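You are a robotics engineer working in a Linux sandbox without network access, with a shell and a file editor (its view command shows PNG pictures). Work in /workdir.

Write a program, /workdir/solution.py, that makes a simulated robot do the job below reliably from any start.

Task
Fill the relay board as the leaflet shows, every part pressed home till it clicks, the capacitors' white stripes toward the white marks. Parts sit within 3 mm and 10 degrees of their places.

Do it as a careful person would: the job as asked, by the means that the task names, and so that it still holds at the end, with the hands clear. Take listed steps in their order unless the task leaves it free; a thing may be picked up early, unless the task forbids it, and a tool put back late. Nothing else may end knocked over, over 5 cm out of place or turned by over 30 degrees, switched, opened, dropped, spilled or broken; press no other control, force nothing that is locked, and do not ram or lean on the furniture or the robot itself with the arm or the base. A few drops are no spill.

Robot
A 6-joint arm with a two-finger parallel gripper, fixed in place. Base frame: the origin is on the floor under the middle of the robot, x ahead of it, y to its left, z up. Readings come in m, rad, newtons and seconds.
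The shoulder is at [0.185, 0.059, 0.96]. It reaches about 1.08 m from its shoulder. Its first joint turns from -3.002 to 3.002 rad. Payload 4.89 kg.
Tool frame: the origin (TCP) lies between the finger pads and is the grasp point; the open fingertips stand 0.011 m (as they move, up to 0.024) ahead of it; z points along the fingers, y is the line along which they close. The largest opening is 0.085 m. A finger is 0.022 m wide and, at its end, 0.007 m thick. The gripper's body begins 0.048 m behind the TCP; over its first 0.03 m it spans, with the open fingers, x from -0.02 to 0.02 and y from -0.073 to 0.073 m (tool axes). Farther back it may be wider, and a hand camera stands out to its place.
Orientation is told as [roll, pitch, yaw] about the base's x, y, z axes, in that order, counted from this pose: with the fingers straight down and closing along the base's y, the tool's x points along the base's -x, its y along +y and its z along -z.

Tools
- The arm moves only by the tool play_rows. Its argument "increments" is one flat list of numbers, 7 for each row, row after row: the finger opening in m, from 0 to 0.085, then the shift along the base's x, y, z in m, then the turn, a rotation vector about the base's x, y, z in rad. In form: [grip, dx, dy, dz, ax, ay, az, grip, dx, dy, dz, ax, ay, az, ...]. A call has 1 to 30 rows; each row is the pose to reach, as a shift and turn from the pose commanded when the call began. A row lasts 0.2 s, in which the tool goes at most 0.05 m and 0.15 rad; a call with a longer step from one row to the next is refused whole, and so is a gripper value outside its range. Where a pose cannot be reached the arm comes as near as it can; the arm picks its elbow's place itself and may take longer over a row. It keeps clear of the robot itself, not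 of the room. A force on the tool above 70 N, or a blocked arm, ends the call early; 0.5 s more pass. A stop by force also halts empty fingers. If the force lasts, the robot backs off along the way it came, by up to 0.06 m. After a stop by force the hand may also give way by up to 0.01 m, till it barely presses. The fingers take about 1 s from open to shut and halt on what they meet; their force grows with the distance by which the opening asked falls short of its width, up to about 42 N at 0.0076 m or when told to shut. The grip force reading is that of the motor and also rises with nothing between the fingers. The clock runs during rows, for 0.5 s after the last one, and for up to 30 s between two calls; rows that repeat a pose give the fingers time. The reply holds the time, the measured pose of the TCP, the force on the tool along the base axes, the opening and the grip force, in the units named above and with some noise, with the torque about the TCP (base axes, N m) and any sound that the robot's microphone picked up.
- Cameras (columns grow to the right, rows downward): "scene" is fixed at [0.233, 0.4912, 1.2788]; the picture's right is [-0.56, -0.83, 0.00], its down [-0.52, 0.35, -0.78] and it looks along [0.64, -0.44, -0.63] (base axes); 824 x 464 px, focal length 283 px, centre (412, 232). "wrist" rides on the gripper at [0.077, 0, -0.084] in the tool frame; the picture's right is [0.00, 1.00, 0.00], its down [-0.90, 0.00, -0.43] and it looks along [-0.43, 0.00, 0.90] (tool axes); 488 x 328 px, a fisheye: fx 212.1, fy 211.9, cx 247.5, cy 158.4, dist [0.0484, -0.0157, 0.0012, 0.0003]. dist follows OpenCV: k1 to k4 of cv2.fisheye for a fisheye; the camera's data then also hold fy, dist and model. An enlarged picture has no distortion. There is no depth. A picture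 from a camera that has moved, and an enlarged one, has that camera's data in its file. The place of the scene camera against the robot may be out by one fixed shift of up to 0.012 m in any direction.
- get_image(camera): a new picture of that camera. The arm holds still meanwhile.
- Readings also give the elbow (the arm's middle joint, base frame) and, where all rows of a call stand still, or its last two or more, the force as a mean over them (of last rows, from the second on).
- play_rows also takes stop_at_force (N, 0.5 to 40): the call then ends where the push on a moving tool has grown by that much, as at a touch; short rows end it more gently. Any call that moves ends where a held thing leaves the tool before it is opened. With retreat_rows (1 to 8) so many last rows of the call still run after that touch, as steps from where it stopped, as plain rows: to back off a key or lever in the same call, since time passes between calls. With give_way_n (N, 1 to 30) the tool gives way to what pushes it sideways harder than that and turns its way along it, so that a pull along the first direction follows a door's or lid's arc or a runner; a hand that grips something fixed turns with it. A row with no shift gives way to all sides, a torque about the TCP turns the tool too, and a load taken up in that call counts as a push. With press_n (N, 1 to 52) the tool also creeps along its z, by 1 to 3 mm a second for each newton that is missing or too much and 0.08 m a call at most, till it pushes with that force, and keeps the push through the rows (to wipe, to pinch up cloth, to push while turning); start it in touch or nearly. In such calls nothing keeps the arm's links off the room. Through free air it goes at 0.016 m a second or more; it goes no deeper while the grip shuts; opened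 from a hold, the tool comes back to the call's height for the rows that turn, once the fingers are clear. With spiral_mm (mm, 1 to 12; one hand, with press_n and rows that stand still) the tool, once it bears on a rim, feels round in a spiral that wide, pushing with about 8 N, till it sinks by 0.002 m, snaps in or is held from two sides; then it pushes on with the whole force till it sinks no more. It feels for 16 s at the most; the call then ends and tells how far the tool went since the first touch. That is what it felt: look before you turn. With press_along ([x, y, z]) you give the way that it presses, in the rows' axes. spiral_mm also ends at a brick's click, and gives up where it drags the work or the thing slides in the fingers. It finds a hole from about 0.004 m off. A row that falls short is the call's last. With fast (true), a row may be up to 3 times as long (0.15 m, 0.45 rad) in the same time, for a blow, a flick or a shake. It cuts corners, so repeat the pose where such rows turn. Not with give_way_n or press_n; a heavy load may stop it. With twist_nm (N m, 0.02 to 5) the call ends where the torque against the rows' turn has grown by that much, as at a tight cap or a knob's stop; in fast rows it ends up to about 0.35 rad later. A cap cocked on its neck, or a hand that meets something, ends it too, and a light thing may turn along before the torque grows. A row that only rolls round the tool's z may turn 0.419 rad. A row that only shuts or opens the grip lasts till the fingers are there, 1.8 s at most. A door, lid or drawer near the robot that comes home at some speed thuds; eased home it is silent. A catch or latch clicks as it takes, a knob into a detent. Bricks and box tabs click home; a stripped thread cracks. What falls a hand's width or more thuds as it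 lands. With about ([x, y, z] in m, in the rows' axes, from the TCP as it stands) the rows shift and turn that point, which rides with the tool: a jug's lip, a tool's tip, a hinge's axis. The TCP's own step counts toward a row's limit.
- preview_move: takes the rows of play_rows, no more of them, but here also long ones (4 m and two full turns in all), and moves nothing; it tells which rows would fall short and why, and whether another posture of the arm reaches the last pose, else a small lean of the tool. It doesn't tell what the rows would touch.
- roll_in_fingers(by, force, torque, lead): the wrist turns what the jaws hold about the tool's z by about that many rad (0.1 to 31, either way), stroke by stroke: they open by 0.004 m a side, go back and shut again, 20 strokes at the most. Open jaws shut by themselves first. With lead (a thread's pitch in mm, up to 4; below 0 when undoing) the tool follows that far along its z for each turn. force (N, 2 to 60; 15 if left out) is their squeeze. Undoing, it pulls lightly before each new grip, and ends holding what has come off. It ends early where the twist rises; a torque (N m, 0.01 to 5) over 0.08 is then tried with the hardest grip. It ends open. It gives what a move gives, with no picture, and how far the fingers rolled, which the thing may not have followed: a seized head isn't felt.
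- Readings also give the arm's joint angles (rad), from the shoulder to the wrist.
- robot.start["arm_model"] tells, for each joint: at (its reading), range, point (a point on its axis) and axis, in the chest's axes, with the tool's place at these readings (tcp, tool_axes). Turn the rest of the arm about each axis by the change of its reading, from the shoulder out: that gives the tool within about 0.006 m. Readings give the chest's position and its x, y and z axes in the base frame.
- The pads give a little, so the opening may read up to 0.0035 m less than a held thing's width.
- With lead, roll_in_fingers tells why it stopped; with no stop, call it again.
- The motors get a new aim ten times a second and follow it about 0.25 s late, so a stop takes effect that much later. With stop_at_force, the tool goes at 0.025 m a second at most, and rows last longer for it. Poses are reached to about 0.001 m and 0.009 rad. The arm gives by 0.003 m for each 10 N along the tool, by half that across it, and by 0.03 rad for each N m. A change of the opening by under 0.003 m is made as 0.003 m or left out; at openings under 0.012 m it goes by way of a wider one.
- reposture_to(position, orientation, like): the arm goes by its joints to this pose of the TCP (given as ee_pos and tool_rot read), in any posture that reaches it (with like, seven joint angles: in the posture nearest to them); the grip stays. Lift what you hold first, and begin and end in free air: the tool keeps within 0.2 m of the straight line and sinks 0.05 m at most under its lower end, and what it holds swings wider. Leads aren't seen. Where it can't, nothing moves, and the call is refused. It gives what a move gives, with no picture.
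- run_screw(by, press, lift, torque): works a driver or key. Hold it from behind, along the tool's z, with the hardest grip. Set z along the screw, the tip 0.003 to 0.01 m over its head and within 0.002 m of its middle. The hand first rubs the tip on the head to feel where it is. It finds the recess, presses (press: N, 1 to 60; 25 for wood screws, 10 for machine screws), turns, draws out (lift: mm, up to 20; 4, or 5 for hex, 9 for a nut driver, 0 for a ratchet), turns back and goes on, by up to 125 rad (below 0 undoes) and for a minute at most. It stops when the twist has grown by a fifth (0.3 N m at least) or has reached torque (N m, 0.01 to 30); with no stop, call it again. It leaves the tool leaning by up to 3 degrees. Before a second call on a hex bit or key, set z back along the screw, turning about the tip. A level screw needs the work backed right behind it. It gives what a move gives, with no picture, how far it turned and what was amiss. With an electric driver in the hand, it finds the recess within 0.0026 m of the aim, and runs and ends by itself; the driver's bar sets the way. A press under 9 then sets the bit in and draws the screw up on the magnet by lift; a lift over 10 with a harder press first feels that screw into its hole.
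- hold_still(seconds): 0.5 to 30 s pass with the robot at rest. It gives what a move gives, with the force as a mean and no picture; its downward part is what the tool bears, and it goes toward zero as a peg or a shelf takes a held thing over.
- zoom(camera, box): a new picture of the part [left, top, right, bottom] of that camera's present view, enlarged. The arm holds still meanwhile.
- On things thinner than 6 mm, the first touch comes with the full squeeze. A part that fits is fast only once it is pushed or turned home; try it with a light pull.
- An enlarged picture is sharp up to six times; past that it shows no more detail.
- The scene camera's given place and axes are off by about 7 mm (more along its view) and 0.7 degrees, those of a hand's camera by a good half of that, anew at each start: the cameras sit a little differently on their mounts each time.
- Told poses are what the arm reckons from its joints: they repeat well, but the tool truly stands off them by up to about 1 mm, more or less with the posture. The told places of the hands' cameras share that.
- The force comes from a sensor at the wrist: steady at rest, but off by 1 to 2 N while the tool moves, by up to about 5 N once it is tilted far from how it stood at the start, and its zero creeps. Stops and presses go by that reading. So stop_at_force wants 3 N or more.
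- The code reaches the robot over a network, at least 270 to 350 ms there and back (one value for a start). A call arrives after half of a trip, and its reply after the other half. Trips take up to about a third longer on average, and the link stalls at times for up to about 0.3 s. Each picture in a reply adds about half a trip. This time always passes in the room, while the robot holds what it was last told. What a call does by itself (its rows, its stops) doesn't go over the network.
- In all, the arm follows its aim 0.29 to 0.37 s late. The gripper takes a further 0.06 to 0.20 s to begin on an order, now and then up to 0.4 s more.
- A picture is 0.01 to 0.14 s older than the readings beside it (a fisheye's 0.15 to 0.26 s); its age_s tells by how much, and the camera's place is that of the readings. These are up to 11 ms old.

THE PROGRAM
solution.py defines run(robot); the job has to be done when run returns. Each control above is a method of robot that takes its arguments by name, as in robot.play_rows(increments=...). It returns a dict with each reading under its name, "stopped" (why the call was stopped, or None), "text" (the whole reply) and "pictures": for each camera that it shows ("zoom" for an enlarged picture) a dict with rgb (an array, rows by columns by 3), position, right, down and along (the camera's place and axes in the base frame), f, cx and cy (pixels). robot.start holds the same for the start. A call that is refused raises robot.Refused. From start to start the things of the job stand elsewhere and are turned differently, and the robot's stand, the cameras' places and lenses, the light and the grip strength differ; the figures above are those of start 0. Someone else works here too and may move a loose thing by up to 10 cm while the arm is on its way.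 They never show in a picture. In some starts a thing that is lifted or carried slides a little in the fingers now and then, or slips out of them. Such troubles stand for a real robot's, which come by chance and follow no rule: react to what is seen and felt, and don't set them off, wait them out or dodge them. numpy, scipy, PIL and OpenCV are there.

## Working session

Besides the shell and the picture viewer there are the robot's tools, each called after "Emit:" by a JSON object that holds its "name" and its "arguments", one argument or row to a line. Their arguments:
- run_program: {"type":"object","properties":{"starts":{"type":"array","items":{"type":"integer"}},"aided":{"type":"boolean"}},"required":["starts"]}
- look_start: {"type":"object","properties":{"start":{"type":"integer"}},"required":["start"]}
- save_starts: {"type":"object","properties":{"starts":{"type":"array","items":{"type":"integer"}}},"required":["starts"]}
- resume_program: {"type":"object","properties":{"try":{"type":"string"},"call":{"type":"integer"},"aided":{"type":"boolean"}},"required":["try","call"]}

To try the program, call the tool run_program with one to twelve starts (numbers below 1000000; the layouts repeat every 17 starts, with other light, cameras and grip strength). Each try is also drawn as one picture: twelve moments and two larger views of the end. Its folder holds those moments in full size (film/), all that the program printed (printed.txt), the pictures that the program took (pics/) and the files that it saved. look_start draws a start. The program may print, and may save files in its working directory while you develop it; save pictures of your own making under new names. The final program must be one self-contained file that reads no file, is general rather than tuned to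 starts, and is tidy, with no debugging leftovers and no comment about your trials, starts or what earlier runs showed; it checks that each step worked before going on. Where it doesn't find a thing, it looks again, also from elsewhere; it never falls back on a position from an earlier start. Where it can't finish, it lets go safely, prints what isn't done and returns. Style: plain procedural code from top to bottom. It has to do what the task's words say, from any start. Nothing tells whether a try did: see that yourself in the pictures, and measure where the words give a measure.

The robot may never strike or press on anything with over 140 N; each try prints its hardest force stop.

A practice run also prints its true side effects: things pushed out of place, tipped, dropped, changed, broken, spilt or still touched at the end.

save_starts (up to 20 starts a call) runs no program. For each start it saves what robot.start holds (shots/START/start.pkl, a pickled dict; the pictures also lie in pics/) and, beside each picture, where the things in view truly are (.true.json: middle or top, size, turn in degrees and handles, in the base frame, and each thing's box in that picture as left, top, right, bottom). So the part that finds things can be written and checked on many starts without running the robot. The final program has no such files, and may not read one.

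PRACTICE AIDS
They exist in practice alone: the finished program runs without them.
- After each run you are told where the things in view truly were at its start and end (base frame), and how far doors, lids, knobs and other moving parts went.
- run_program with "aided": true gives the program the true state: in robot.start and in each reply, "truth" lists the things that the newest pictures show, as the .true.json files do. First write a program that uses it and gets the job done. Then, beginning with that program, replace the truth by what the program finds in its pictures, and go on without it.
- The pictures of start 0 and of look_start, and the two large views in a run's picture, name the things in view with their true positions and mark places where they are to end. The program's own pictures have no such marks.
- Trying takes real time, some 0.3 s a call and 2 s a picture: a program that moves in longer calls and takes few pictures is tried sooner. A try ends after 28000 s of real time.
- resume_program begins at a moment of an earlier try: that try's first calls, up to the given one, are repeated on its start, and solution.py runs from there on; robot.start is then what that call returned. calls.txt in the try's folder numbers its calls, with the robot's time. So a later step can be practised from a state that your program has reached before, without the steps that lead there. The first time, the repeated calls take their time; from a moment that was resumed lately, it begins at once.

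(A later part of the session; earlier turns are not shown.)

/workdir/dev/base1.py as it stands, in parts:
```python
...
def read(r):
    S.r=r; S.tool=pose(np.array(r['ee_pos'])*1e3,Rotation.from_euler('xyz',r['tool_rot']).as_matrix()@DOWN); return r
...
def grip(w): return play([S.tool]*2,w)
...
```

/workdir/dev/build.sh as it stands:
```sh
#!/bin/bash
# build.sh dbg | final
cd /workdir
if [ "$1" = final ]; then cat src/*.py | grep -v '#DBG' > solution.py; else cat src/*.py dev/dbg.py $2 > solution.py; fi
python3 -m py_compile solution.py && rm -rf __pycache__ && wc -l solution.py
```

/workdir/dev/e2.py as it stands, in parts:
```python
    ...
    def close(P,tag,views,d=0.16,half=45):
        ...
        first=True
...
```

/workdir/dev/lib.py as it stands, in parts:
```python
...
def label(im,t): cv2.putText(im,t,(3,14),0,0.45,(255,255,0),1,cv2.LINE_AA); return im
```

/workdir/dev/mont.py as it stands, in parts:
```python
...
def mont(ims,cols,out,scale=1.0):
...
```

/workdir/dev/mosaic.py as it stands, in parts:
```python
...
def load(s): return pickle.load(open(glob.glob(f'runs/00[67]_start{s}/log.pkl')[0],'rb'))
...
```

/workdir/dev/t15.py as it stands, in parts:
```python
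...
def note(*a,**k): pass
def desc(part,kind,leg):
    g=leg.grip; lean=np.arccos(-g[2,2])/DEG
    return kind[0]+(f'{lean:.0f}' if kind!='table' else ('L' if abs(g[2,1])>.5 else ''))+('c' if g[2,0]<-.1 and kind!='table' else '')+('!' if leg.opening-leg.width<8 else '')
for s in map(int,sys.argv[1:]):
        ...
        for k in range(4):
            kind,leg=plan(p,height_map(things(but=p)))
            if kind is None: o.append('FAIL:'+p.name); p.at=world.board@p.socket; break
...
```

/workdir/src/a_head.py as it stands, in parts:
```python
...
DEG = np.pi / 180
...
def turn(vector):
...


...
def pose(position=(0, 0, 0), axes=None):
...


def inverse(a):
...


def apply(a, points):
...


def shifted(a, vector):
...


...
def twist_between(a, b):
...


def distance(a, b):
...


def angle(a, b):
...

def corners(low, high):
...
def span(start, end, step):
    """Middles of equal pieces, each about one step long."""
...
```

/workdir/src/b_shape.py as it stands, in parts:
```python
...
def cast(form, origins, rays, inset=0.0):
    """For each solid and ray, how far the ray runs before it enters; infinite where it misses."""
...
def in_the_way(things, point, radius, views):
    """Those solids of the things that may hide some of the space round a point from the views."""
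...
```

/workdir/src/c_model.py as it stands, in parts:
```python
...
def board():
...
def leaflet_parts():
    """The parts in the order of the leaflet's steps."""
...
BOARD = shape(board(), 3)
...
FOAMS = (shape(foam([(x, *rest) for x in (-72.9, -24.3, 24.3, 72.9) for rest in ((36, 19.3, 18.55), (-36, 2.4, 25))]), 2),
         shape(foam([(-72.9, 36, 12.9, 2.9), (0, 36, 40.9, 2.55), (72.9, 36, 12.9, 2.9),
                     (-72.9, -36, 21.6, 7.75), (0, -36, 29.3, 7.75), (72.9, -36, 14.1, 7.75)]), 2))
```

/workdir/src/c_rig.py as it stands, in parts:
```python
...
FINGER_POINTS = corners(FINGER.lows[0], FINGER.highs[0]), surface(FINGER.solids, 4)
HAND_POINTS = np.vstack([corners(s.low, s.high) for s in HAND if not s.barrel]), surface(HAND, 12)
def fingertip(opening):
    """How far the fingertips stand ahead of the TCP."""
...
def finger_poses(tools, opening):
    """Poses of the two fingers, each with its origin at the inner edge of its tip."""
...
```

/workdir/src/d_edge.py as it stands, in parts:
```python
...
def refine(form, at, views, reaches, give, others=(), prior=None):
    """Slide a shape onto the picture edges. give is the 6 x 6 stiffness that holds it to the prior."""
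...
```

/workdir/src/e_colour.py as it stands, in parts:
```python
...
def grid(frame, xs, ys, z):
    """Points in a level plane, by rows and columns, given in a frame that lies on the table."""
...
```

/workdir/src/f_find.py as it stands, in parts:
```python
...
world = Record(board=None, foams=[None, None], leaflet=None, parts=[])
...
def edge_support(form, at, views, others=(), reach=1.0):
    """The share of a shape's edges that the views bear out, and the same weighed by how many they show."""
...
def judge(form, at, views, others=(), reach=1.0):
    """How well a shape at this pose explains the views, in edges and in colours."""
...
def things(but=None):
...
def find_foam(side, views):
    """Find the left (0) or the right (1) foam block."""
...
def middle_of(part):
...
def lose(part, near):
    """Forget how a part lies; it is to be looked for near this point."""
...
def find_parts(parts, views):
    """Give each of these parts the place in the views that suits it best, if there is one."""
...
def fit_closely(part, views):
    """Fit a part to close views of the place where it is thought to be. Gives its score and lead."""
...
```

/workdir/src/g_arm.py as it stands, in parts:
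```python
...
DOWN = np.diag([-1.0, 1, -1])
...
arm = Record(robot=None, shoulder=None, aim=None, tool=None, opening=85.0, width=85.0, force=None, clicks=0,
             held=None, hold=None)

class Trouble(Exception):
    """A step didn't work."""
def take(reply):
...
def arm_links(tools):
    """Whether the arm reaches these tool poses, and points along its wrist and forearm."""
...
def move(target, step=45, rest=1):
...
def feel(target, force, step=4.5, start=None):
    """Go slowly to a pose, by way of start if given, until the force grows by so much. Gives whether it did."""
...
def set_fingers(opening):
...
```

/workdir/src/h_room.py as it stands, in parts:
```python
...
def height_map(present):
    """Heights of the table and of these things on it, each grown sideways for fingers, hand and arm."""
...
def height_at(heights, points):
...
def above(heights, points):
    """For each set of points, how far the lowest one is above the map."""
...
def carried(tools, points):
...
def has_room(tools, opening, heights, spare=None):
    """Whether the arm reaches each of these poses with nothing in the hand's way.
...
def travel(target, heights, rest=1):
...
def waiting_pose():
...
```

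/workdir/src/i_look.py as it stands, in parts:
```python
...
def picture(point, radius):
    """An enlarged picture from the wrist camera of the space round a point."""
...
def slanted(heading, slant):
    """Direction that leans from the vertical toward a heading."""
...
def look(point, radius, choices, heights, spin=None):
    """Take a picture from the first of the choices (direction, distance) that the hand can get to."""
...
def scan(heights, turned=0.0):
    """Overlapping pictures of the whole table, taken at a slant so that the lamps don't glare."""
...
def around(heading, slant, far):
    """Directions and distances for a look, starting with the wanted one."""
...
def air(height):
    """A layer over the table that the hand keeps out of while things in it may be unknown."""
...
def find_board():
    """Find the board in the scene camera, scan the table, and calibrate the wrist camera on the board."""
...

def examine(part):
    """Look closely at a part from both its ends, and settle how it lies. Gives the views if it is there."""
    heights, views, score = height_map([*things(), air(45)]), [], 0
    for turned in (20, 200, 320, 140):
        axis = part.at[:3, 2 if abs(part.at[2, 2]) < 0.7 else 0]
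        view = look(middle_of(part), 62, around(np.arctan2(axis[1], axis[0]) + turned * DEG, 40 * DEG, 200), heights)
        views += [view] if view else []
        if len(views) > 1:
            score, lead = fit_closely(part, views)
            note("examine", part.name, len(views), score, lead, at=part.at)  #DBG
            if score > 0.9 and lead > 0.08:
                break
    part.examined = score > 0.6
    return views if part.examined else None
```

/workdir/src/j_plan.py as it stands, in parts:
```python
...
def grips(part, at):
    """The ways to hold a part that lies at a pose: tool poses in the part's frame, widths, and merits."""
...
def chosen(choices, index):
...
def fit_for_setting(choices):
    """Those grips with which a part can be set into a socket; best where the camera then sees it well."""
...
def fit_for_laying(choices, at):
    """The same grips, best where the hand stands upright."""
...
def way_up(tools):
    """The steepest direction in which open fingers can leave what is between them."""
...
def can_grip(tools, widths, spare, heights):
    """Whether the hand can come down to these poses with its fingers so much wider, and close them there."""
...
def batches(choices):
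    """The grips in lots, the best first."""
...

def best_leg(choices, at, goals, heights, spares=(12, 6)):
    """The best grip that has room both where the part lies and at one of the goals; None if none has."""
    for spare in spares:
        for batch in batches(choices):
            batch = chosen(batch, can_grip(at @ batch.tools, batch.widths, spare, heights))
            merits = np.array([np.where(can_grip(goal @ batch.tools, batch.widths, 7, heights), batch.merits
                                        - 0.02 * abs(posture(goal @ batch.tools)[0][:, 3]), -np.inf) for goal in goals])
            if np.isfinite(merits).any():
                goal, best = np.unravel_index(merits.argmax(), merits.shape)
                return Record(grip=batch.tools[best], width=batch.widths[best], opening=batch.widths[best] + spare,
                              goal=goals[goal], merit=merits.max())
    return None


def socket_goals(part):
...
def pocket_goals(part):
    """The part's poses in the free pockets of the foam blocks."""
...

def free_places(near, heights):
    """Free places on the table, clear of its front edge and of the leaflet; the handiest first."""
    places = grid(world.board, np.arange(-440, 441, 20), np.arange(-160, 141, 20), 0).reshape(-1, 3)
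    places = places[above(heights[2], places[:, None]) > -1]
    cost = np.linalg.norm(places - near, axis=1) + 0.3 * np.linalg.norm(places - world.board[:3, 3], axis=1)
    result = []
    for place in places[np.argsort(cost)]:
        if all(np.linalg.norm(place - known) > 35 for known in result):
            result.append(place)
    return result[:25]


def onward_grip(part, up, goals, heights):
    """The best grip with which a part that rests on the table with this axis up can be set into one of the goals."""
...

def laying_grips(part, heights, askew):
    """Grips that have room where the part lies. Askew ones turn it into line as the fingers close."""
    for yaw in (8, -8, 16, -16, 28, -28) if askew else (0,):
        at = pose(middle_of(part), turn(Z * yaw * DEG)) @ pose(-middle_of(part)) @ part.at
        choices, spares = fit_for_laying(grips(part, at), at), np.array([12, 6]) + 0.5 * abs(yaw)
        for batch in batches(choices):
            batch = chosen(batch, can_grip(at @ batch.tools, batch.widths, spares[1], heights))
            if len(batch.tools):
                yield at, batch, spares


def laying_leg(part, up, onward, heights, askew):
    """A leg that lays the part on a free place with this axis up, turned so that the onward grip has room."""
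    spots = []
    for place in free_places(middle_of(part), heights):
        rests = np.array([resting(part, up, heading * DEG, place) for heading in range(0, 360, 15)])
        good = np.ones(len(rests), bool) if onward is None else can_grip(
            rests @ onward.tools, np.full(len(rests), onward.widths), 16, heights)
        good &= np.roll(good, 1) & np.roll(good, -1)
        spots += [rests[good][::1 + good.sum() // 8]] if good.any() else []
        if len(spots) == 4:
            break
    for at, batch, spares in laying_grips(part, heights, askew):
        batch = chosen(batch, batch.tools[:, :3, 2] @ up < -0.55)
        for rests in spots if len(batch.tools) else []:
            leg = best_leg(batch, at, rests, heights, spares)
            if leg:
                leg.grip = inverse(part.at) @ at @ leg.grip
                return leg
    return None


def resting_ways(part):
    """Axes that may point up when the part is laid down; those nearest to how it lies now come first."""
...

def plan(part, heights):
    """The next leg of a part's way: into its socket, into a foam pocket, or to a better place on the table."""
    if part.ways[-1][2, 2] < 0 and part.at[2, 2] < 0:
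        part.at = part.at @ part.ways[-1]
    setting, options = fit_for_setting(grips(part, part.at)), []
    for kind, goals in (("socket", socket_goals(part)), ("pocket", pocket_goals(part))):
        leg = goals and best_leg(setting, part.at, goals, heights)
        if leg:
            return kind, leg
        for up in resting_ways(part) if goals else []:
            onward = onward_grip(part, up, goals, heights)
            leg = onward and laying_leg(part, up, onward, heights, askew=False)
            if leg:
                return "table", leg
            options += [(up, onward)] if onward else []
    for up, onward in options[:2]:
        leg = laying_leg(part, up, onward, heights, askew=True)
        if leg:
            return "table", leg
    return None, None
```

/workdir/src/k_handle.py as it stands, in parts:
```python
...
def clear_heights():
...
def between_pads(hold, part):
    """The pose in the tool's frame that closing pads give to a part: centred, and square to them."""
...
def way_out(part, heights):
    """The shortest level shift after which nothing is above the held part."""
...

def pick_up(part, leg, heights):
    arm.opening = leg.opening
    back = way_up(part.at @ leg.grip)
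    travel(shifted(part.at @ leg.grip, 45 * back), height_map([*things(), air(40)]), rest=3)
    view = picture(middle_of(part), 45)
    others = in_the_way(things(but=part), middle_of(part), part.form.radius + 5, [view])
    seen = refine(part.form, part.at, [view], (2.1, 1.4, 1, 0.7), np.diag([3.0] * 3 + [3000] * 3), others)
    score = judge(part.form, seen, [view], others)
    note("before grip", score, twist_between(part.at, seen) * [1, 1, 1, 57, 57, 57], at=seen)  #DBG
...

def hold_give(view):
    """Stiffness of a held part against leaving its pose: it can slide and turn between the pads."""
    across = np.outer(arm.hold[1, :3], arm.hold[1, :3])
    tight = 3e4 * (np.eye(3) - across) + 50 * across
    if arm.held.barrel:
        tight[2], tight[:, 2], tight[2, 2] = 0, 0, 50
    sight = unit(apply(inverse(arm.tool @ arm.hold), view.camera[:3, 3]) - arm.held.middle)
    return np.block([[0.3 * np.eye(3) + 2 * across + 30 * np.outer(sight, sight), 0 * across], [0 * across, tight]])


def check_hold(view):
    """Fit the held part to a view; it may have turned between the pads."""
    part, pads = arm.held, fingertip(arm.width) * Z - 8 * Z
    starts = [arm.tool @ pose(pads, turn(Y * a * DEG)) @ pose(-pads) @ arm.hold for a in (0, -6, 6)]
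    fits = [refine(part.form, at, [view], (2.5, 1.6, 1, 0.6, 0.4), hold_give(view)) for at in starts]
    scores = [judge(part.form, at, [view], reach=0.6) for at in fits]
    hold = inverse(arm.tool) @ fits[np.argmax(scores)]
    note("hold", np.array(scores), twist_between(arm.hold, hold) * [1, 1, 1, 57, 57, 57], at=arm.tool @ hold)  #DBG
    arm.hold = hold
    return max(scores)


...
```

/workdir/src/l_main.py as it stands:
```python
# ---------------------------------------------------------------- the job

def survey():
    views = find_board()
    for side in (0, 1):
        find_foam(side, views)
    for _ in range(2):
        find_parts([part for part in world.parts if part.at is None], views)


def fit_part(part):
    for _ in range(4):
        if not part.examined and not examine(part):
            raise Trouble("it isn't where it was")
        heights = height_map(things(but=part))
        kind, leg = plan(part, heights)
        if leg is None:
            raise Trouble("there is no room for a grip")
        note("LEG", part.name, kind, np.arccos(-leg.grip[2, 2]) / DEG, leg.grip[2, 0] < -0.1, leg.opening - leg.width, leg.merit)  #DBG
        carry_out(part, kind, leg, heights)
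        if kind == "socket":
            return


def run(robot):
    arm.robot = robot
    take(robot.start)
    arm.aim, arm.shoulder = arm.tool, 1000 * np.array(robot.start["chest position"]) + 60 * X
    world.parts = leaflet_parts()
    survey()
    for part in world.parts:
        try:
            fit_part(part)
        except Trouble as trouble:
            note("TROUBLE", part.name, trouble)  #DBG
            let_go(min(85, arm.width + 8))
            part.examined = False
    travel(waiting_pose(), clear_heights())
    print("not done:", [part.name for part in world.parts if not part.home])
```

```bash
cd /workdir; export OMP_NUM_THREADS=1 OPENBLAS_NUM_THREADS=1; cat > dev/t19.py <<'E'
from t4 import *
ims=[]
for s,i in ((5,4),(9,15),(3,11),(16,5)):
    world.board,world.leaflet,world.foams,ats=pickle.load(open(f'dev/world{s}.pkl','rb')); world.parts=leaflet_parts()
    for p,at in zip(world.parts,ats): p.at=at
    p=world.parts[i]; h=height_map(things())[0]
    c=middle_of(p); P=grid(pose(c*[1,1,0],world.board[:3,:3]),np.arange(-100,100,.5),np.arange(100,-100,-.5),0)
    H=height_at(h,P)-740; im=cv2.applyColorMap(np.clip(H*5,0,255).astype(np.uint8),cv2.COLORMAP_JET)[...,::-1].copy()
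    ims.append(label(im,f'{s} {p.name} base {c.round(0)}'))
mont(ims,2,'v/a.png')
E
python3 dev/t19.py
```

```text
(no output)
```

View /workdir/v/a.png

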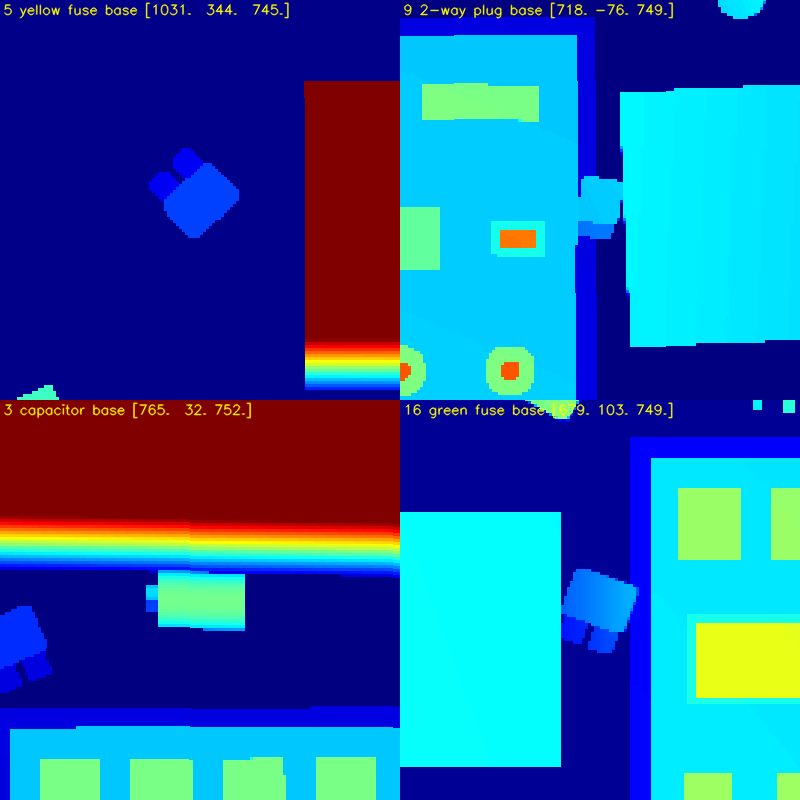

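```bash
cd /workdir
grep -h "before grip" runs/013_*/log.txt | awk '{print $4}' | sort -n | tr '\n' ' '; echo; grep -h " hold " runs/013_*/log.txt | cut -c1-80 | head -40; grep -h " host " runs/013_*/log.txt | awk '{print $3}' | sort -n | tr '\n' ' '; echo;  grep -h " examine " runs/013_*/log.txt | awk '{print $(NF-2),$(NF-1),$NF}' | sort -n | tr '\n' ';'; grep -h "stopped\|TROUBLE" runs/01[23]_*/log.txt | cut -c1-120 | sort | uniq -c | sort -rn | awk '{$2="";print}' | cut -c1-100 | sort | uniq -c | head -20
```

```text
-0.34 0.66 0.73 0.80 0.97 1.01 1.05 1.08 1.12 1.19 1.19 1.21 1.23 1.23 1.25 1.27 1.28 1.28 1.32 1.36 1.39 1.39 1.40 1.41 1.42 1.42 1.47 1.55 1.58 1.58 1.59 1.64 
44 hold [0.60 0.66 0.60] [0.23 -0.28 0.15 0.04 -0.64 0.01]
75 hold [0.59 0.61 0.56] [0.33 -0.23 -0.77 0.01 -1.06 0.01]
96 hold [0.84 0.64 0.85] [-2.92 0.65 1.14 0.57 2.92 -4.09]
55 hold [1.07 1.08 1.08] [0.07 -0.17 0.07 0.01 -0.32 0.00]
75 hold [0.64 0.37 0.22] [0.02 0.18 -0.07 0.03 1.16 0.00]
94 hold [1.01 1.02 1.09] [-0.07 -0.08 0.07 -0.05 0.03 -1.40]
125 hold [0.95 0.95 0.92] [-0.07 0.17 -0.10 -0.69 -0.01 -0.07]
148 hold [0.42 0.35 0.49] [0.05 -0.82 0.07 -0.71 -0.01 0.00]
57 hold [1.08 1.06 1.01] [-0.15 -0.03 0.04 0.01 -0.53 0.01]
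79 hold [0.83 0.81 0.82] [0.07 -0.07 0.03 0.02 -0.10 0.01]
101 hold [0.91 0.68 0.76] [-0.02 -0.10 0.01 0.00 -0.39 1.08]
56 hold [0.60 0.59 0.38] [0.01 0.30 -0.01 0.01 -0.35 0.00]
77 hold [0.94 0.74 0.97] [0.21 -0.15 -0.34 -0.18 0.21 -2.91]
101 hold [0.58 -0.03 0.27] [-0.25 0.13 -0.31 -0.58 -0.00 0.02]
124 hold [1.00 0.97 0.89] [0.12 -0.01 -0.01 0.49 -0.01 -0.01]
45 hold [0.89 0.85 0.84] [-0.27 0.03 0.06 0.01 0.61 -0.00]
65 hold [0.64 0.63 0.66] [-0.04 -0.11 0.27 0.02 -0.04 0.00]
89 hold [0.88 0.75 0.75] [-0.05 -0.25 0.06 0.11 -0.17 0.68]
111 hold [0.49 0.49 0.52] [0.03 -1.29 0.66 -1.43 -0.04 0.03]
46 hold [0.88 0.90 0.89] [0.18 -0.02 0.36 0.02 -0.94 0.01]
67 hold [0.72 0.67 0.65] [0.35 0.13 -0.11 -0.01 -0.48 -0.03]
89 hold [0.87 0.74 0.87] [-0.35 -0.01 -0.01 -0.12 0.43 -1.85]
108 hold [0.99 0.90 0.96] [-0.25 0.52 0.31 -1.65 0.42 1.29]
0.49 0.49 0.50 0.52 0.53 0.54 0.54 0.54 0.55 0.56 0.57 0.59 0.60 0.60 0.61 0.61 0.61 0.62 0.64 0.66 0.68 0.72 0.86 
2 0.54 0.03;2 0.90 0.90;2 1.00 0.79;2 1.05 1.05;2 1.06 0.05;2 1.10 1.01;2 1.11 0.15;2 1.14 0.09;2 1.18 0.16;2 1.19 0.15;2 1.19 0.20;2 1.21 0.58;2 1.22 0.20;2 1.23 0.12;2 1.26 0.16;2 1.30 0.38;2 1.33 0.14;2 1.33 0.17;2 1.33 0.19;2 1.36 0.59;2 1.37 0.11;2 1.39 0.28;2 1.41 0.27;2 1.43 0.75;2 1.44 0.25;2 1.48 0.30;2 1.61 1.61;2 1.64 1.64;3 0.50 0.02;3 1.07 0.07;4 1.02 0.07;4 1.32 0.15;      1 1  TROUBLE 2-way plug its pins didn't find the holes
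      1 1  TROUBLE 2-way plug the arm was stopped in row 5: the held thing left the tool; the commanded pose
      1 1  TROUBLE 2-way plug there is no room for a grip
      1 1  TROUBLE 3-way plug its pins didn't find the holes
      1 1  TROUBLE 3-way plug the arm fell short
      2 1  TROUBLE 4-way plug its pins didn't find the holes
      1 1  TROUBLE 4-way plug the fingers didn't close on it
      1 1  TROUBLE blue relay it is no longer where it was
      4 1  TROUBLE blue relay its pins didn't find the holes
      3 1  TROUBLE capacitor its pins didn't find the holes
      1 1  TROUBLE capacitor the arm was stopped in row 9: the held thing left the tool; the commanded pose 
      4 1  TROUBLE orange relay its pins didn't find the holes
      1 1  TROUBLE red knob the arm was stopped in row 13: the held thing left the tool; the commanded pose 
      1 1  TROUBLE timer its pins didn't find the holes
      1 1  TROUBLE timer the arm fell short
      1 1  pressed [-0.10 -0.80 0.45] [-1.33 0.72 7.57] 1 10.3s stopped in row 3: it sank and bears again, o
      1 1  pressed [-0.14 0.89 0.68] [0.14 0.19 8.00] 1 8.4s stopped in row 3: it sank and bears again, or i
      1 1  pressed [-0.60 -0.77 0.61] [0.20 1.75 7.25] 1 8.9s stopped in row 3: it sank and bears again, or 
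      1 1  pressed [-0.73 -0.46 0.69] [-1.02 0.45 7.81] 1 7.9s stopped in row 3: it sank and bears again, or
      1 1  pressed [-1.10 0.01 -0.63] [1.64 1.41 14.67] 1 4.9s stopped in row 3: it sank and bears again, or
```

```bash
cd /workdir; export OMP_NUM_THREADS=1 OPENBLAS_NUM_THREADS=1; python3 - <<'E'
import re
p='src/j_plan.py'; s=open(p).read()
i=s.index('def plan(part, heights):')
s=s[:i]+'''def touching(point):
    """Tool poses at which the closed fingertips rest on a point, the most upright first."""
    tools = [pose(point - fingertip(0) * -Z, turn(Z * spin * DEG) @ DOWN) for spin in range(0, 360, 30)]
    for lean in (15, 30, 45, 55):
        for heading in range(0, 360, 15):
            for spin, half in ((0, 11), (90, 7.5), (180, 11), (270, 7.5)):
                frame = turn(Z * heading * DEG) @ turn(Y * lean * DEG)
                tools.append(pose(point + frame @ [-half, 0, fingertip(0)], frame @ turn(Z * spin * DEG) @ DOWN))
    return np.array(tools)


def top_of(part):
    """The point on a part's upper side that lies above its middle."""
    above_it = apply(inverse(part.at), middle_of(part) + 100 * Z)
    drops = cast(part.form, above_it + np.outer([-3, 0, 3], X), -part.at[2, :3])
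    return middle_of(part) + (100 - drops.min()) * Z


def dragging_leg(part, heights):
    """A leg that slides the part, under the closed fingertips, to where it can be gripped."""
    choices = next(batches(fit_for_laying(grips(part, part.at), part.at)))
    core, tools = apply(part.at, 0.6 * part.skin + 0.4 * part.middle), touching(top_of(part))
    tools = tools[has_room(tools, 0, heights)]
    for far in (40, 70, 100, 140) if len(tools) else ():
        for heading in range(0, 360, 15):
            shifts = np.outer(span(0, far + 15, 8), world.board[:3, :3] @ slanted(heading * DEG, np.pi / 2))
            if above(heights[0], core + shifts[:, None]).min() < 0 or not on_table(middle_of(part) + shifts[-1]):
                continue
            free = np.all([can_grip(shifted(part.at, s) @ choices.tools, choices.widths, 12, heights)
                           for s in shifts[[-1, -4]]], 0)
            passing = free.sum() > 8 and np.all([has_room(pose(s) @ tools, 0, heights) for s in shifts[::2]], 0)
            if np.any(passing):
                return Record(kind="drag", grip=inverse(part.at) @ tools[passing.argmax()], opening=0,
                              goal=shifted(part.at, shifts[-2]))
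    return None


def plan(part, heights):
    """The next leg of a part's way: into its socket, into a foam pocket, or to a better place on the table."""
    if part.ways[-1][2, 2] < 0 and part.at[2, 2] < 0:
        part.at = part.at @ part.ways[-1]
    setting, options = fit_for_setting(grips(part, part.at)), []
    for number, up in enumerate(resting_ways(part)):
        for kind, goals in (("socket", socket_goals(part)), ("pocket", pocket_goals(part))):
            leg = best_leg(kind, setting, part.at, goals, heights) if goals and number == 0 else None
            onward = onward_grip(part, up, goals, heights) if goals and not leg else None
            if onward:
                options.append((up, onward))
                leg = laying_leg(part, up, onward, heights, (0,))
            if leg:
                return leg
    legs = (laying_leg(part, up, onward, heights, (8, -8, 16, -16)) for up, onward in options[:2])
    return next(filter(None, legs), None) or dragging_leg(part, heights)
'''
s=s.replace("def best_leg(choices, at, goals, heights, spares=(12, 6)):","def best_leg(kind, choices, at, goals, heights, spares=(12, 6)):")
s=s.replace("""                return Record(grip=batch.tools[best], width=batch.widths[best], opening=batch.widths[best] + spare,
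                              goal=goals[goal], merit=merits.max())""","""                return Record(kind=kind, grip=batch.tools[best], width=batch.widths[best],
                              opening=batch.widths[best] + spare, goal=goals[goal])""")
s=s.replace('''def laying_grips(part, heights, askew):
    """Grips that have room where the part lies. Askew ones turn it into line as the fingers close."""
    for yaw in (8, -8, 16, -16, 28, -28) if askew else (0,):''','''def laying_grips(part, heights, yaws):
    """Grips that have room where the part lies. Those that are askew by a yaw turn it into line as they close."""
    for yaw in yaws:''')
s=s.replace("def laying_leg(part, up, onward, heights, askew):","def laying_leg(part, up, onward, heights, yaws):").replace("laying_grips(part, heights, askew)","laying_grips(part, heights, yaws)")
s=s.replace("leg = best_leg(batch, at, rests, heights, spares)",'leg = best_leg("table", batch, at, rests, heights, spares)')
s=s.replace('''def free_places(near, heights):''','''def on_table(point):
    x, y, _ = apply(inverse(world.board), point)
    return abs(x) < 500 and -170 < y < 400


def free_places(near, heights):''')
open(p,'w').write(s)
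p='dev/t15.py'; s=open(p).read()
s=s.replace("def desc(part,kind,leg):\n","def desc(part,kind,leg):\n    if kind=='drag': return f'DRAG{(inverse(world.board)@leg.goal)[:2,3]-(inverse(world.board)@part.at)[:2,3]}lean{np.arccos(-(part.at@leg.grip)[2,2])/DEG:.0f}'\n")
s=s.replace("kind,leg=plan(p,height_map(things(but=p)))","leg=plan(p,height_map(things(but=p))); kind=leg and leg.kind")
s=s.replace("+('!' if","+('~' if kind=='table' and np.abs(g[:3,1]).max()<.995 and not part.barrel else '')+('!' if")
open(p,'w').write(s)
E
(python3 dev/t15.py 5 3 0 2 4 6 8 10 > v/p1.txt 2>&1 &  python3 dev/t15.py 9 16 1 7 11 12 13 14 15 > v/p2.txt 2>&1; wait); cat v/p1.txt v/p2.txt
```

```text
5 tL>s50 tL>s50 s55 s55 FAIL:yellow fuse s55! s45c s50 s0 t>s50 s55 s55 p55>s0 s0 s0 s45c s30c s50 11s
3 t>s50 s50 tL>s50 s50 s55 t>s50 t>s50 s50 s0 s50 s50 tL>s45 p55>s0 s0 s0 s50c tL>s40c t!>s45 15s
0 s50 s50 t>s50 s50c t>s50 tL>s50 s50 t>s50 s0 t!>s50 t>s50(5s) s55 p55>s0 s15 s0 tL>s40c s40c t>s40c 17s
2 s50 t>s50 s55 s55 s50c s50 t>s50 t>s50 s0 s55 tL!>s50 s50 t>p50>s0 s45 s15 s40c t>s45c s50c 11s
4 t>s50 t>s50 s55 tL>s50 t~>s50 s50 t>s50 s50 s15c tL>s50 tL>s50 s55 p55>s0 s0 s0 s40c t>s40c s40c 12s
6 s50 s55 t>s50 t>s50 tL>s50 tL>s50 s45c t>s50 DRAG[-51.91 -51.91]lean30>s15c t>s50 s50 s50 p55>s0 s0 s0 tL!>s45c s30c t>s45c 10s
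8 s50 s50 s50 s50 s45c s55 tL>s50 t>s50 s0 t>s50 t>s50 s55 s30c s0 s15 t>s40c s50 s45 8s
10 s55 s50 s40c s50 t>s50 t!>s50 s50 t>s50 s0 s50 s40c! s45 p55>s0 s0 s0 tL>s40c s30c s40c 10s
9 s55 t>s50 tL>s50 tL!>s50 s55 tL>s50 s55 s55 s30 t>s50 s50 tL>s55c t>p50>s0(4s) s0 s0 FAIL:2-way plug s40c s40c 17s
16 s50 t>s50 s45c s50 s55 tL~>s50 s55 t!>s50 s0 s50 s50 t>s50 p55>s0 s0 s0 s40c t>s50 t>s45 14s
1 s50 t>s50 s50 s50c s50 s45c s50 s50 s0 s55 s50 s55 t>p50>s0(6s) s0 s0 s35c s30c s30c 11s
7 s50 s55 s55 s55 s55 t>s50 s55 s50 s0 t>s50 s50 s50 s35c s45 s0 t>s40c s45c s50 7s
11 s50 s55 t>s50 s50 s55 s55 s55 t!>s50 s15 s50 s55 t!>s50 p40c>s0 s0 s0 s40c t>s40c s40c 8s
12 s50 s50 t>s50 s55 s50c t!>s50 s50 tL>s50 s0 t>s50 s35c! s50 t>p50>s0 s0 s0 t>s40c t>s40c s55c 9s
13 t!>s50 t>s50 t>s50 tL>s50 s40c s50 tL>s55 s50 s0 t>s50 s50 t>s50 p55>s0 s0 s0 t>s40c s30c t!>s40c 10s
14 s55 tL>s50 tL>s50 t>s50 s55 s50 s50 tL!>s50 s15c s50 s50 s55 p50c>s0 s0 s0 t>s30c t>s40c t>s40c 8s
15 t>s50 tL!>s50 s50 t>s50 s50 t>s50 t>s50 s40c s0 s50 s50 t>s50 t>p55>s0(4s) s0 s0 s40c s40c s50c 14s
```

```bash
cd /workdir; export OMP_NUM_THREADS=1 OPENBLAS_NUM_THREADS=1; cat > dev/t20.py <<'E'
from t4 import *
for s,i in ((5,4),(9,15),(6,8)):
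    world.board,world.leaflet,world.foams,ats=pickle.load(open(f'dev/world{s}.pkl','rb')); world.parts=leaflet_parts()
    for k,(p,at) in enumerate(zip(world.parts,ats)): p.at=at if k>=i else world.board@p.socket
    p=world.parts[i]; h=height_map(things(but=p)); T=touching(top_of(p))
    r,links=arm_links(T); f=finger_poses(T,0); m=np.minimum(*(above(h[0],carried(a,FINGER_POINTS[1])) for a in f)); hm=above(h[1],carried(T,HAND_POINTS[1])); lk=above(h[2],links)>55
    print(s,p.name,apply(inverse(world.board),top_of(p)),'n',len(T),'reach',r.sum(),'links',(r&lk).sum(),'hand',(r&(hm>6)).sum(),'fing',(r&(m>1.3)).sum(),'all',has_room(T,0,h).sum(),m[r].max())
    print([(q.name,apply(inverse(world.board),middle_of(q)).round()) for q in world.parts if np.linalg.norm(middle_of(q)-middle_of(p))<110], (inverse(world.board)@p.at)[:3,0])
E
python3 dev/t20.py
```

```text
5 yellow fuse [-264.95  280.71   12.9 ] n 396 reach 50 links 33 hand 2 fing 33 all 2 12.000014077454125
[('yellow fuse', array([-265.,  281.,    5.]))] [ 0. -0.  1.]
9 2-way plug [158.12  19.14  16.59] n 396 reach 363 links 363 hand 198 fing 164 all 125 11.482852285330864
[('heat sink', array([117.,   0.,  35.])), ('capacitor', array([62.,  0., 44.])), ('timer', array([98., 68., 44.])), ('white knob', array([113., -66.,  35.])), ('2-way plug', array([158.,  19.,   9.]))] [ 0.99 -0.16  0.01]
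6 fuse cover [-284.79  317.8    37.37] n 396 reach 81 links 79 hand 22 fing 81 all 22 37.29998634809817
[('fuse cover', array([-285.,  318.,   19.]))] [-0.34  0.94  0.  ]
```

```bash
cd /workdir; export OMP_NUM_THREADS=1 OPENBLAS_NUM_THREADS=1; python3 - <<'E'
p='src/j_plan.py'; s=open(p).read()
i=s.index('def touching(point):'); j=s.index('def top_of(part):')
s=s[:i]+'''def touching(point):
    """Tool poses at which the closed fingertips rest on a point, the most upright first."""
    angles = [(heading, lean, spin) for lean in (0, 15, 30, 40, 50, 58) for spin in (0, 180, 90, 270, 30, 150, 210, 330)
              for heading in range(0, 360, 15)]
    tools = np.array([pose(axes=axes @ DOWN) for axes in Rotation.from_euler("ZYZ", angles, degrees=True).as_matrix()])
    tips = carried(tools, corners([-11, -7.5, fingertip(0)], [11, 7.5, fingertip(0)]))
    lowest = tips[..., 2:] < tips[..., 2:].min(1, keepdims=True) + 0.1
    tools[:, :3, 3] = point - (tips * lowest).sum(1) / lowest.sum(1)
    return tools


'''+s[j:]
s=s.replace("    choices = next(batches(fit_for_laying(grips(part, part.at), part.at)))\n","    choices = grips(part, part.at)\n    choices = chosen(choices, np.random.default_rng(0).permutation(len(choices.tools))[:400])\n")
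s=s.replace("free.sum() > 8","free.sum() > 5")
open(p,'w').write(s)
E
python3 dev/t20.py; python3 dev/t15.py 5 6 9
```

```text
5 yellow fuse [-264.95  280.71   12.9 ] n 1152 reach 127 links 78 hand 2 fing 91 all 2 12.000014077454239
[('yellow fuse', array([-265.,  281.,    5.]))] [ 0. -0.  1.]
9 2-way plug [158.12  19.14  16.59] n 1152 reach 1043 links 1043 hand 638 fing 456 all 349 11.482852285330864
[('heat sink', array([117.,   0.,  35.])), ('capacitor', array([62.,  0., 44.])), ('timer', array([98., 68., 44.])), ('white knob', array([113., -66.,  35.])), ('2-way plug', array([158.,  19.,   9.]))] [ 0.99 -0.16  0.01]
6 fuse cover [-284.79  317.8    37.37] n 1152 reach 208 links 180 hand 42 fing 208 all 41 37.29998634809829
[('fuse cover', array([-285.,  318.,   19.]))] [-0.34  0.94  0.  ]
5 tL>s50 tL>s50 s55 s55 DRAG[ -71.38 -123.64]lean40>s50c(5s) s55! s45c s50 s0 t>s50 s55 s55 p55>s0 s0 s0 s45c s30c s50 13s
6 s50 s55 t>s50 t>s50 tL>s50 tL>s50 s45c t>s50 DRAG[-70.91  19.  ]lean50>s30c t>s50 s50 s50 p55>s0 s0 s0 tL!>s45c s30c t>s45c 14s
9 s55 t>s50 tL>s50 tL!>s50 s55 tL>s50 s55 s55 s30 t>s50 s50 tL>s55c t>p50>s0(5s) s0 s0 FAIL:2-way plug(4s) s40c s40c 20s
```

```bash
cd /workdir; export OMP_NUM_THREADS=1 OPENBLAS_NUM_THREADS=1; python3 - <<'E'
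p='src/j_plan.py'; s=open(p).read()
i=s.index('    above_it = apply'); j=s.index('def dragging_leg')
s=s[:i]+'''    body = Record(lows=part.low[None], highs=part.high[None], barrels=[part.barrel])
    drop = cast(body, part.middle + 100 * part.at[2:3, :3], -part.at[2, :3]).min()
    return middle_of(part) + (100 - drop) * Z


'''+s[j:]
open(p,'w').write(s)
E
cat > dev/t20.py <<'E'
from t4 import *
def load(s,i):
    world.board,world.leaflet,world.foams,ats=pickle.load(open(f'dev/world{s}.pkl','rb')); world.parts=leaflet_parts()
    for k,(p,at) in enumerate(zip(world.parts,ats)): p.at=at if k>=i else world.board@p.socket
    p=world.parts[i]; return p,height_map(things(but=p))
p,h=load(5,4); T=touching(top_of(p)); r,links=arm_links(T); lk=above(h[2],links)>55
P=carried(T,HAND_POINTS[1]); cl=P[...,2]-height_at(h[1],P); b=inverse(world.board)
for k in sorted(np.flatnonzero(r&lk),key=lambda k:-cl[k].min())[:12]:
    j=cl[k].argmin(); print((b@T[k])[:3,2],(b@T[k])[:3,0],cl[k].min().round(1),HAND_POINTS[1][j].round(),apply(b,P[k,j]).round())
p,h=load(9,15); core=apply(p.at,0.6*p.skin+0.4*p.middle)
g=grips(p,p.at)
for hd in (90,270):
  for far in (40,70,100,140):
    shifts=np.outer(span(0,far+15,8),world.board[:3,:3]@slanted(hd*DEG,np.pi/2)); print(hd,far,above(h[0],core+shifts[:,None]).min().round(1),can_grip(shifted(p.at,shifts[-1])@g.tools,g.widths,12,h).sum(),len(g.tools))
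print(p.at[2,:3],middle_of(p))
E
python3 dev/t20.py
```

```text
[ 0.16  0.62 -0.77] [-0.97  0.26  0.  ] 23.5 [-20. -71. -48.] [-270.  184.   24.]
[ 0.16  0.62 -0.77] [ 0.97 -0.26 -0.  ] 23.5 [-20.  71. -48.] [-309.  194.   24.]
[ 0.2   0.74 -0.64] [-0.63 -0.41 -0.66] -0.8 [-20. -71. -48.] [-212.  206.   52.]
[ 0.2   0.74 -0.64] [0.63 0.41 0.66] -0.8 [ 20.  71. -48.] [-212.  206.   52.]
[ 0.2   0.74 -0.64] [-0.97  0.26  0.  ] -4.0 [-20. -71. -90.] [-279.  152.   34.]
[ 0.2   0.74 -0.64] [ 0.97 -0.26 -0.  ] -4.0 [ 20.  71. -90.] [-279.  152.   34.]
[-0.    0.64 -0.77] [-1. -0.  0.] -6.0 [-20. -71. -58.] [-245.  179.   32.]
[-0.    0.64 -0.77] [ 1.  0. -0.] -6.0 [ 10.  71. -58.] [-255.  179.   32.]
[ 0.2   0.74 -0.64] [0.17 0.62 0.77] -17.9 [ 20.  59. -48.] [-217.  231.   80.]
[ 0.2   0.74 -0.64] [-0.17 -0.62 -0.77] -17.9 [-20. -59. -48.] [-217.  231.   80.]
[-0.17  0.62 -0.76] [-0.97 -0.26  0.  ] -26.3 [-54.  17. -77.] [-201.  250.  103.]
[ 0.2   0.74 -0.64] [ 0.34 -0.67 -0.67] -33.0 [-20. -71. -48.] [-217.  255.  107.]
90 40 -0.8 0 4794
90 70 -0.8 3 4794
90 100 -0.8 416 4794
90 140 -0.8 167 4794
270 40 -0.8 0 4794
270 70 -0.8 0 4794
270 100 -0.8 52 4794
270 140 -0.8 1275 4794
[ 0.01 -1.    0.01] [718.4  -75.97 748.83]
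```

```bash
cd /workdir; export OMP_NUM_THREADS=1 OPENBLAS_NUM_THREADS=1; python3 - <<'E'
p='src/j_plan.py'; s=open(p).read()
s=s.replace("core + shifts[:, None]).min() < 0 or","core + shifts[:, None]).min() < -3.5 or")
s=s.replace("for lean in (0, 15, 30, 40, 50, 58) for spin in (0, 180, 90, 270, 30, 150, 210, 330)\n              for heading in range(0, 360, 15)]","for lean in (0, 15, 30, 37, 44, 51) for spin in (0, 180, 90, 270)\n              for heading in range(0, 360, 6 if lean > 15 else 30)]")
open(p,'w').write(s)
E
python3 dev/t15.py 5 6 9
```

```text
5 tL>s50 tL>s50 s55 s55 DRAG[ -71.38 -123.64]lean37>s50c(5s) s55! s45c s50 s0 t>s50 s55 s55 p55>s0 s0 s0 s45c s30c s50 13s
6 s50 s55 t>s50 t>s50 tL>s50 tL>s50 s45c t>s50 DRAG[-63.57  36.7 ]lean51>s45c t>s50 s50 s50 p55>s0 s0 s0 tL!>s45c s30c t>s45c 14s
9 s55 t>s50 tL>s50 tL!>s50 s55 tL>s50 s55 s55 s30 t>s50 s50 tL>s55c t>p50>s0 s0 s0 DRAG[  0.   142.76]lean15>t>s40c s40c s40c 18s
```

```bash
cd /workdir; export OMP_NUM_THREADS=1 OPENBLAS_NUM_THREADS=1; python3 - <<'E'
p='src/j_plan.py'; s=open(p).read()
s=s.replace("(8, -8, 16, -16))","(8, -8, 16, -16, 28, -28))")
s=s.replace("""        for heading in range(0, 360, 15):
            shifts = np.outer(span(0, far + 15, 8), world.board[:3, :3] @ slanted(heading * DEG, np.pi / 2))""","""        for heading in sorted(range(-180, 180, 15), key=abs):
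            shifts = np.outer(span(0, far + 15, 8), turn(Z * heading * DEG) @ -world.board[:3, 1])""")
open(p,'w').write(s)
p='src/i_look.py'; s=open(p).read()
i=s.index('def examine(part):')
s=s[:i]+'''def examine(part):
    """Look closely at a part from both its ends, and settle how it lies."""
    heights, views, score, place = height_map([*things(), air(45)]), [], 0, middle_of(part)
    for turned in (20, 200, 320, 140):
        axis = part.at[:3, 2 if abs(part.at[2, 2]) < 0.7 else 0]
        view = look(middle_of(part), 62, around(np.arctan2(axis[1], axis[0]) + turned * DEG, 40 * DEG, 200), heights)
        views += [view] if view else []
        if len(views) > 1:
            score, lead = fit_closely(part, views)
            note("examine", part.name, len(views), score, lead, at=part.at)  #DBG
            if score > 0.9 and lead > 0.08 or score < 0.2:
                break
    if score < 0.55:
        lose(part, place)
        raise Trouble("it isn't where it was")


def search(part):
    """Look for a part round the place where it was last seen, then all over the table."""
    heights = height_map([*things(), air(60)])
    if part.last_seen is not None:
        place = np.r_[part.last_seen[:2], world.board[2, 3]]
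        views = [look(place, 190, around(heading * DEG, 25 * DEG, 330), heights) for heading in (100, 180, 260)]
        find_parts([part], [view for view in views if view])
        note("searched near", part.name, part.at is not None and part.score, at=part.at)  #DBG
    if part.at is None:
        find_parts([part], scan(heights))
        note("searched all", part.name, part.at is not None and part.score, at=part.at)  #DBG
    if part.at is None:
        part.last_seen = None
        raise Trouble("it is nowhere to be seen")
'''
open(p,'w').write(s)

p='src/k_handle.py'; s=open(p).read()
i=s.index('def pick_up('); j=s.index('def hold_give('); k=s.index('def check_hold(')
head=s[:i].replace("air(45)","air(40)")
s=head+'''def come_over(part, leg):
    """Bring the fingers over a part and see that it still lies there. Gives the pose to go down to."""
    arm.opening = leg.opening
    travel(shifted(part.at @ leg.grip, 45 * way_up(part.at @ leg.grip)), clear_heights(), rest=3)
    view = picture(middle_of(part), part.form.radius + 18)
    others = in_the_way(things(but=part), middle_of(part), part.form.radius + 5, [view])
    seen = refine(part.form, part.at, [view], (2.1, 1.4, 1, 0.7), np.diag([3.0] * 3 + [3000] * 3), others)
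    score = judge(part.form, seen, [view], others)
    note("before grip", score, twist_between(part.at, seen) * [1, 1, 1, 57, 57, 57], at=seen)  #DBG
    if score < 0.35 and leg.opening > 0:
        raise Trouble("it is no longer where it was")
    part.at = seen if leg.opening > 0 else part.at
    return part.at @ leg.grip


def let_go(opening):
    """Open the fingers, and draw them off upward."""
    if arm.held:
        arm.held.at, arm.held = arm.tool @ arm.hold, None
    if opening != arm.opening:
        set_fingers(opening)
    move(shifted(arm.aim, 40 * way_up(arm.aim)), 15, 0)


def pick_up(part, leg, heights):
    target = come_over(part, leg)
    if feel(target, 5, start=shifted(target, 38 * way_up(target))):
        note("touched", arm.tool[2, 3] - target[2, 3], arm.force)  #DBG
        if distance(arm.aim, target) > 3:
            let_go(leg.opening)
            raise Trouble("a finger came down on something")
        move(shifted(arm.aim, way_up(target)))
    set_fingers(0)
    note("gripped", leg.width, arm.width, arm.force, twist_between(target, arm.tool) * [1, 1, 1, 57, 57, 57])  #DBG
    if not -4.5 < arm.width - leg.width < 2.5:
        let_go(leg.opening)
        raise Trouble("the fingers didn't close on it")
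    arm.held, arm.hold, arm.taken_at = part, between_pads(inverse(arm.tool) @ part.at, part), arm.tool
    out = way_out(part, heights)
    if out.any():
        note("way out", out)  #DBG
        feel(shifted(arm.aim, out + 0.5 * Z), 8)


def put_down(tool):
    """Lower the held part from above this tool pose until it rests, and let it go."""
    travel(shifted(tool, 10 * Z), clear_heights())
    feel(shifted(tool, -4 * Z), 4, 3)
    note("laid", arm.tool[2, 3] - tool[2, 3], arm.force)  #DBG
    let_go(arm.width + 8)


def drag(part, leg):
    """Slide a part over the table under the closed fingertips."""
    target = come_over(part, leg)
    touched = feel(shifted(target, -6 * Z), 4, 3, shifted(target, 38 * Z))
    note("drag touch", touched, arm.tool[2, 3] - target[2, 3], arm.force)  #DBG
    if touched and distance(arm.aim, target) < 7:
        start = shifted(arm.aim, -1.2 * Z)
        feel(shifted(start, (leg.goal - part.at)[:3, 3]), 20, 5, start)
        note("dragged", (arm.tool - start)[:3, 3], arm.force)  #DBG
        part.at = shifted(part.at, (arm.tool - start)[:3, 3] * (X + Y))
    move(shifted(arm.aim, 40 * Z), 15, 0)


# ---------------------------------------------------------------- setting a part in

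'''+s[j:k]+'''def check_hold():
    """Look at the held part; it may have slid or turned between the pads."""
    part, pads = arm.held, (fingertip(arm.width) - 8) * Z
    view = picture(apply(arm.tool @ arm.hold, part.middle), part.form.radius + 10)
    fits = []
    for changes in ([(0, 0), (0, -6), (0, 6)], [(x, a) for x in (-5, 0, 5) for a in (-22, -12, 0, 12, 22)]):
        for x, a in changes:
            at = arm.tool @ pose(pads + x * X, turn(Y * a * DEG)) @ pose(-pads) @ arm.hold
            at = refine(part.form, at, [view], (2.5, 1.6, 1, 0.6, 0.4), hold_give(view))
            fits.append((judge(part.form, at, [view], reach=0.6), at))
        score, best = max(fits, key=lambda fit: fit[0])
        if score > 0.55:
            break
    if part.barrel and len(part.ways) == 1:
        for roll in range(30, 360, 30):
            at = refine(part.form, best @ pose(axes=turn(Z * roll * DEG)), [view], (2.5, 1.6, 1, 0.6, 0.4), hold_give(view))
            fits.append((judge(part.form, at, [view], reach=0.6) - 0.03, at))
        score, best = max(fits, key=lambda fit: fit[0])
    hold = inverse(arm.tool) @ best
    note("hold", np.array([f[0] for f in fits]), twist_between(arm.hold, hold) * [1, 1, 1, 57, 57, 57], at=best)  #DBG
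    if score < 0.25:
        set_fingers(0)
        raise Trouble("it doesn't sit in the fingers as it should")
    arm.hold = hold


def check_host(form, at, goal):
    """Fit the board or a foam block to a view taken from close above a goal on it."""
    view = picture(goal[:3, 3], 75)
    others = [*((p.coarse, p.at) for p in world.parts if p.at is not None and p is not arm.held
                and distance(p.at, arm.tool) < 200), (arm.held.coarse, arm.tool @ arm.hold)]
    seen = refine(form, at, [view], (2, 1.4, 1, 0.7, 0.5), np.diag([0.5] * 3 + [3e5, 3e5, 2e4]), others)
    note("host", edge_support(form, seen, [view], others, 0.6)[0], twist_between(at, seen) * [1, 1, 1, 1000, 1000, 1000], at=seen)  #DBG
    return seen


def gap_to(goal):
    """How far the held part stands above its goal."""
    return (arm.tool @ arm.hold)[2, 3] - goal[2, 3]


def line_up(part, leg, offset):
    """Bring the held part over its goal and look at both. Gives the goal as seen, and the tool's pose there."""
    form, host = (BOARD, world.board) if leg.kind == "socket" else next(
        (FOAMS[side], world.foams[side]) for side, _, _ in part.pockets)
    hover = shifted(leg.goal, (part.depth + 8) * Z) @ inverse(arm.hold)
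    if distance(arm.aim, hover) < 30 and angle(arm.aim, hover) < 0.3:
        move(hover, 10, 3)
    else:
        travel(hover, clear_heights(), rest=3)
    check_hold()
    goal = check_host(form, host, leg.goal) @ inverse(host) @ leg.goal
    tool = goal @ pose([*offset, 0]) @ inverse(arm.hold)
    if not has_room(shifted(tool, 2 * Z)[None], arm.width, height_map(things(but=part)))[0]:
        raise Trouble("as it sits in the fingers there is no room to set it in")
    return goal, tool


def set_in(part, leg):
    """Push the held part into its socket till it clicks, or into a pocket of the foam, and let it go."""
    clicks, first_force = arm.clicks, 16 if leg.kind == "socket" else 6
    for offset in ((0, 0), (0, 0), (0, 0.8), (0, -0.8), (0.8, 0), (-0.8, 0)):
        goal, tool = line_up(part, leg, offset)
        feel(shifted(tool, (-7 if leg.kind == "socket" else -2) * Z), first_force, 2.5, shifted(tool, (part.depth + 3) * Z))
        note("pushed", apply(inverse(goal), (arm.tool @ arm.hold)[:3, 3]), arm.force, arm.clicks - clicks)  #DBG
        if leg.kind == "socket" and arm.clicks == clicks and gap_to(goal) < part.depth - 2:
            feel(shifted(arm.aim, -(gap_to(goal) + 14) * Z), 35, 2)
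            note("pushed hard", apply(inverse(goal), (arm.tool @ arm.hold)[:3, 3]), arm.force, arm.clicks - clicks)  #DBG
        if arm.clicks > clicks or leg.kind == "pocket" and gap_to(goal) < part.depth / 2:
            let_go(arm.width + 8)
            part.at, part.home = goal, leg.kind == "socket"
            return
        move(shifted(tool, (part.depth + 4) * Z), 4, 0)
    raise Trouble("it didn't go in")


'''
open(p,'w').write(s)
open('src/l_main.py','w').write('''# ---------------------------------------------------------------- the job

def survey():
    views = find_board()
    for side in (0, 1):
        find_foam(side, views)
    for _ in range(2):
        find_parts([part for part in world.parts if part.at is None], views)


def fit_part(part):
    """Take a part from where it lies to its socket, by as many legs as that needs."""
    if part.at is None:
        search(part)
    leg = None
    for _ in range(5):
        if leg is None or leg.kind != "pocket":
            examine(part)
        heights = height_map(things(but=part))
        leg = plan(part, heights)
        if leg is None:
            raise Trouble("there is no room for a grip")
        note("LEG", part.name, leg.kind, np.arccos(-leg.grip[2, 2]) / DEG, leg.grip[2, 0] < -0.1, leg.opening - getattr(leg, "width", 0))  #DBG
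        if leg.kind == "drag":
            drag(part, leg)
            continue
        pick_up(part, leg, heights)
        if leg.kind == "table":
            put_down(leg.goal @ inverse(arm.hold))
        else:
            set_in(part, leg)
        if part.home:
            return


def put_back():
    """Lay what is still in the fingers where it came from."""
    try:
        if arm.held:
            put_down(arm.taken_at)
    except Trouble:
        feel(shifted(arm.aim, -120 * Z), 4)
        let_go(arm.width + 8)


def run(robot):
    arm.robot = robot
    take(robot.start)
    arm.aim, arm.shoulder = arm.tool, 1000 * np.array(robot.start["chest position"]) + 60 * X
    world.parts = leaflet_parts()
    survey()
    for part in world.parts:
        for _ in range(3):
            try:
                fit_part(part)
                break
            except Trouble as trouble:
                note("TROUBLE", part.name, trouble, at=None)  #DBG
                put_back()
    travel(waiting_pose(), clear_heights())
    print("not done:", [part.name for part in world.parts if not part.home])
''')
p='src/g_arm.py'; s=open(p).read()
s=s.replace("held=None, hold=None)","held=None, hold=None, taken_at=None)")
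s=s.rstrip('\n')+'\n\n\n'
open(p,'w').write(s)
E
python3 dev/t15.py 5 6 9; tail -c 200 src/g_arm.py | cat -A | tail -4; dev/build.sh dbg
```

```text
5 tL>s50 tL>s50 s55 s55 DRAG[ -71.38 -123.64]lean37>s50c(5s) s55! s45c s50 s0 t>s50 s55 s55 p55>s0 s0 s0 s45c s30c s50 12s
6 s50 s55 t>s50 t>s50 tL>s50 tL>s50 s45c t>s50 t~>s0 t>s50 s50 s50 p55>s0 s0 s0 tL!>s45c s30c t>s45c 12s
9 s55 t>s50 tL>s50 tL!>s50 s55 tL>s50 s55 s55 s30 t>s50 s50 tL>s55c t>p50>s0(5s) s0 s0 DRAG[   0.   -142.76]leannan>s55c(7s) s40c s40c 22s
    arm.opening = float(np.clip(opening, 0, 85))$
    play([arm.aim] * 2)$
$
$
1641 solution.py/workdir/dev/t15.py:5: RuntimeWarning: invalid value encountered in arccos
  if kind=='drag': return f'DRAG{(inverse(world.board)@leg.goal)[:2,3]-(inverse(world.board)@part.at)[:2,3]}lean{np.arccos(-(part.at@leg.grip)[2,2])/DEG:.0f}'
```

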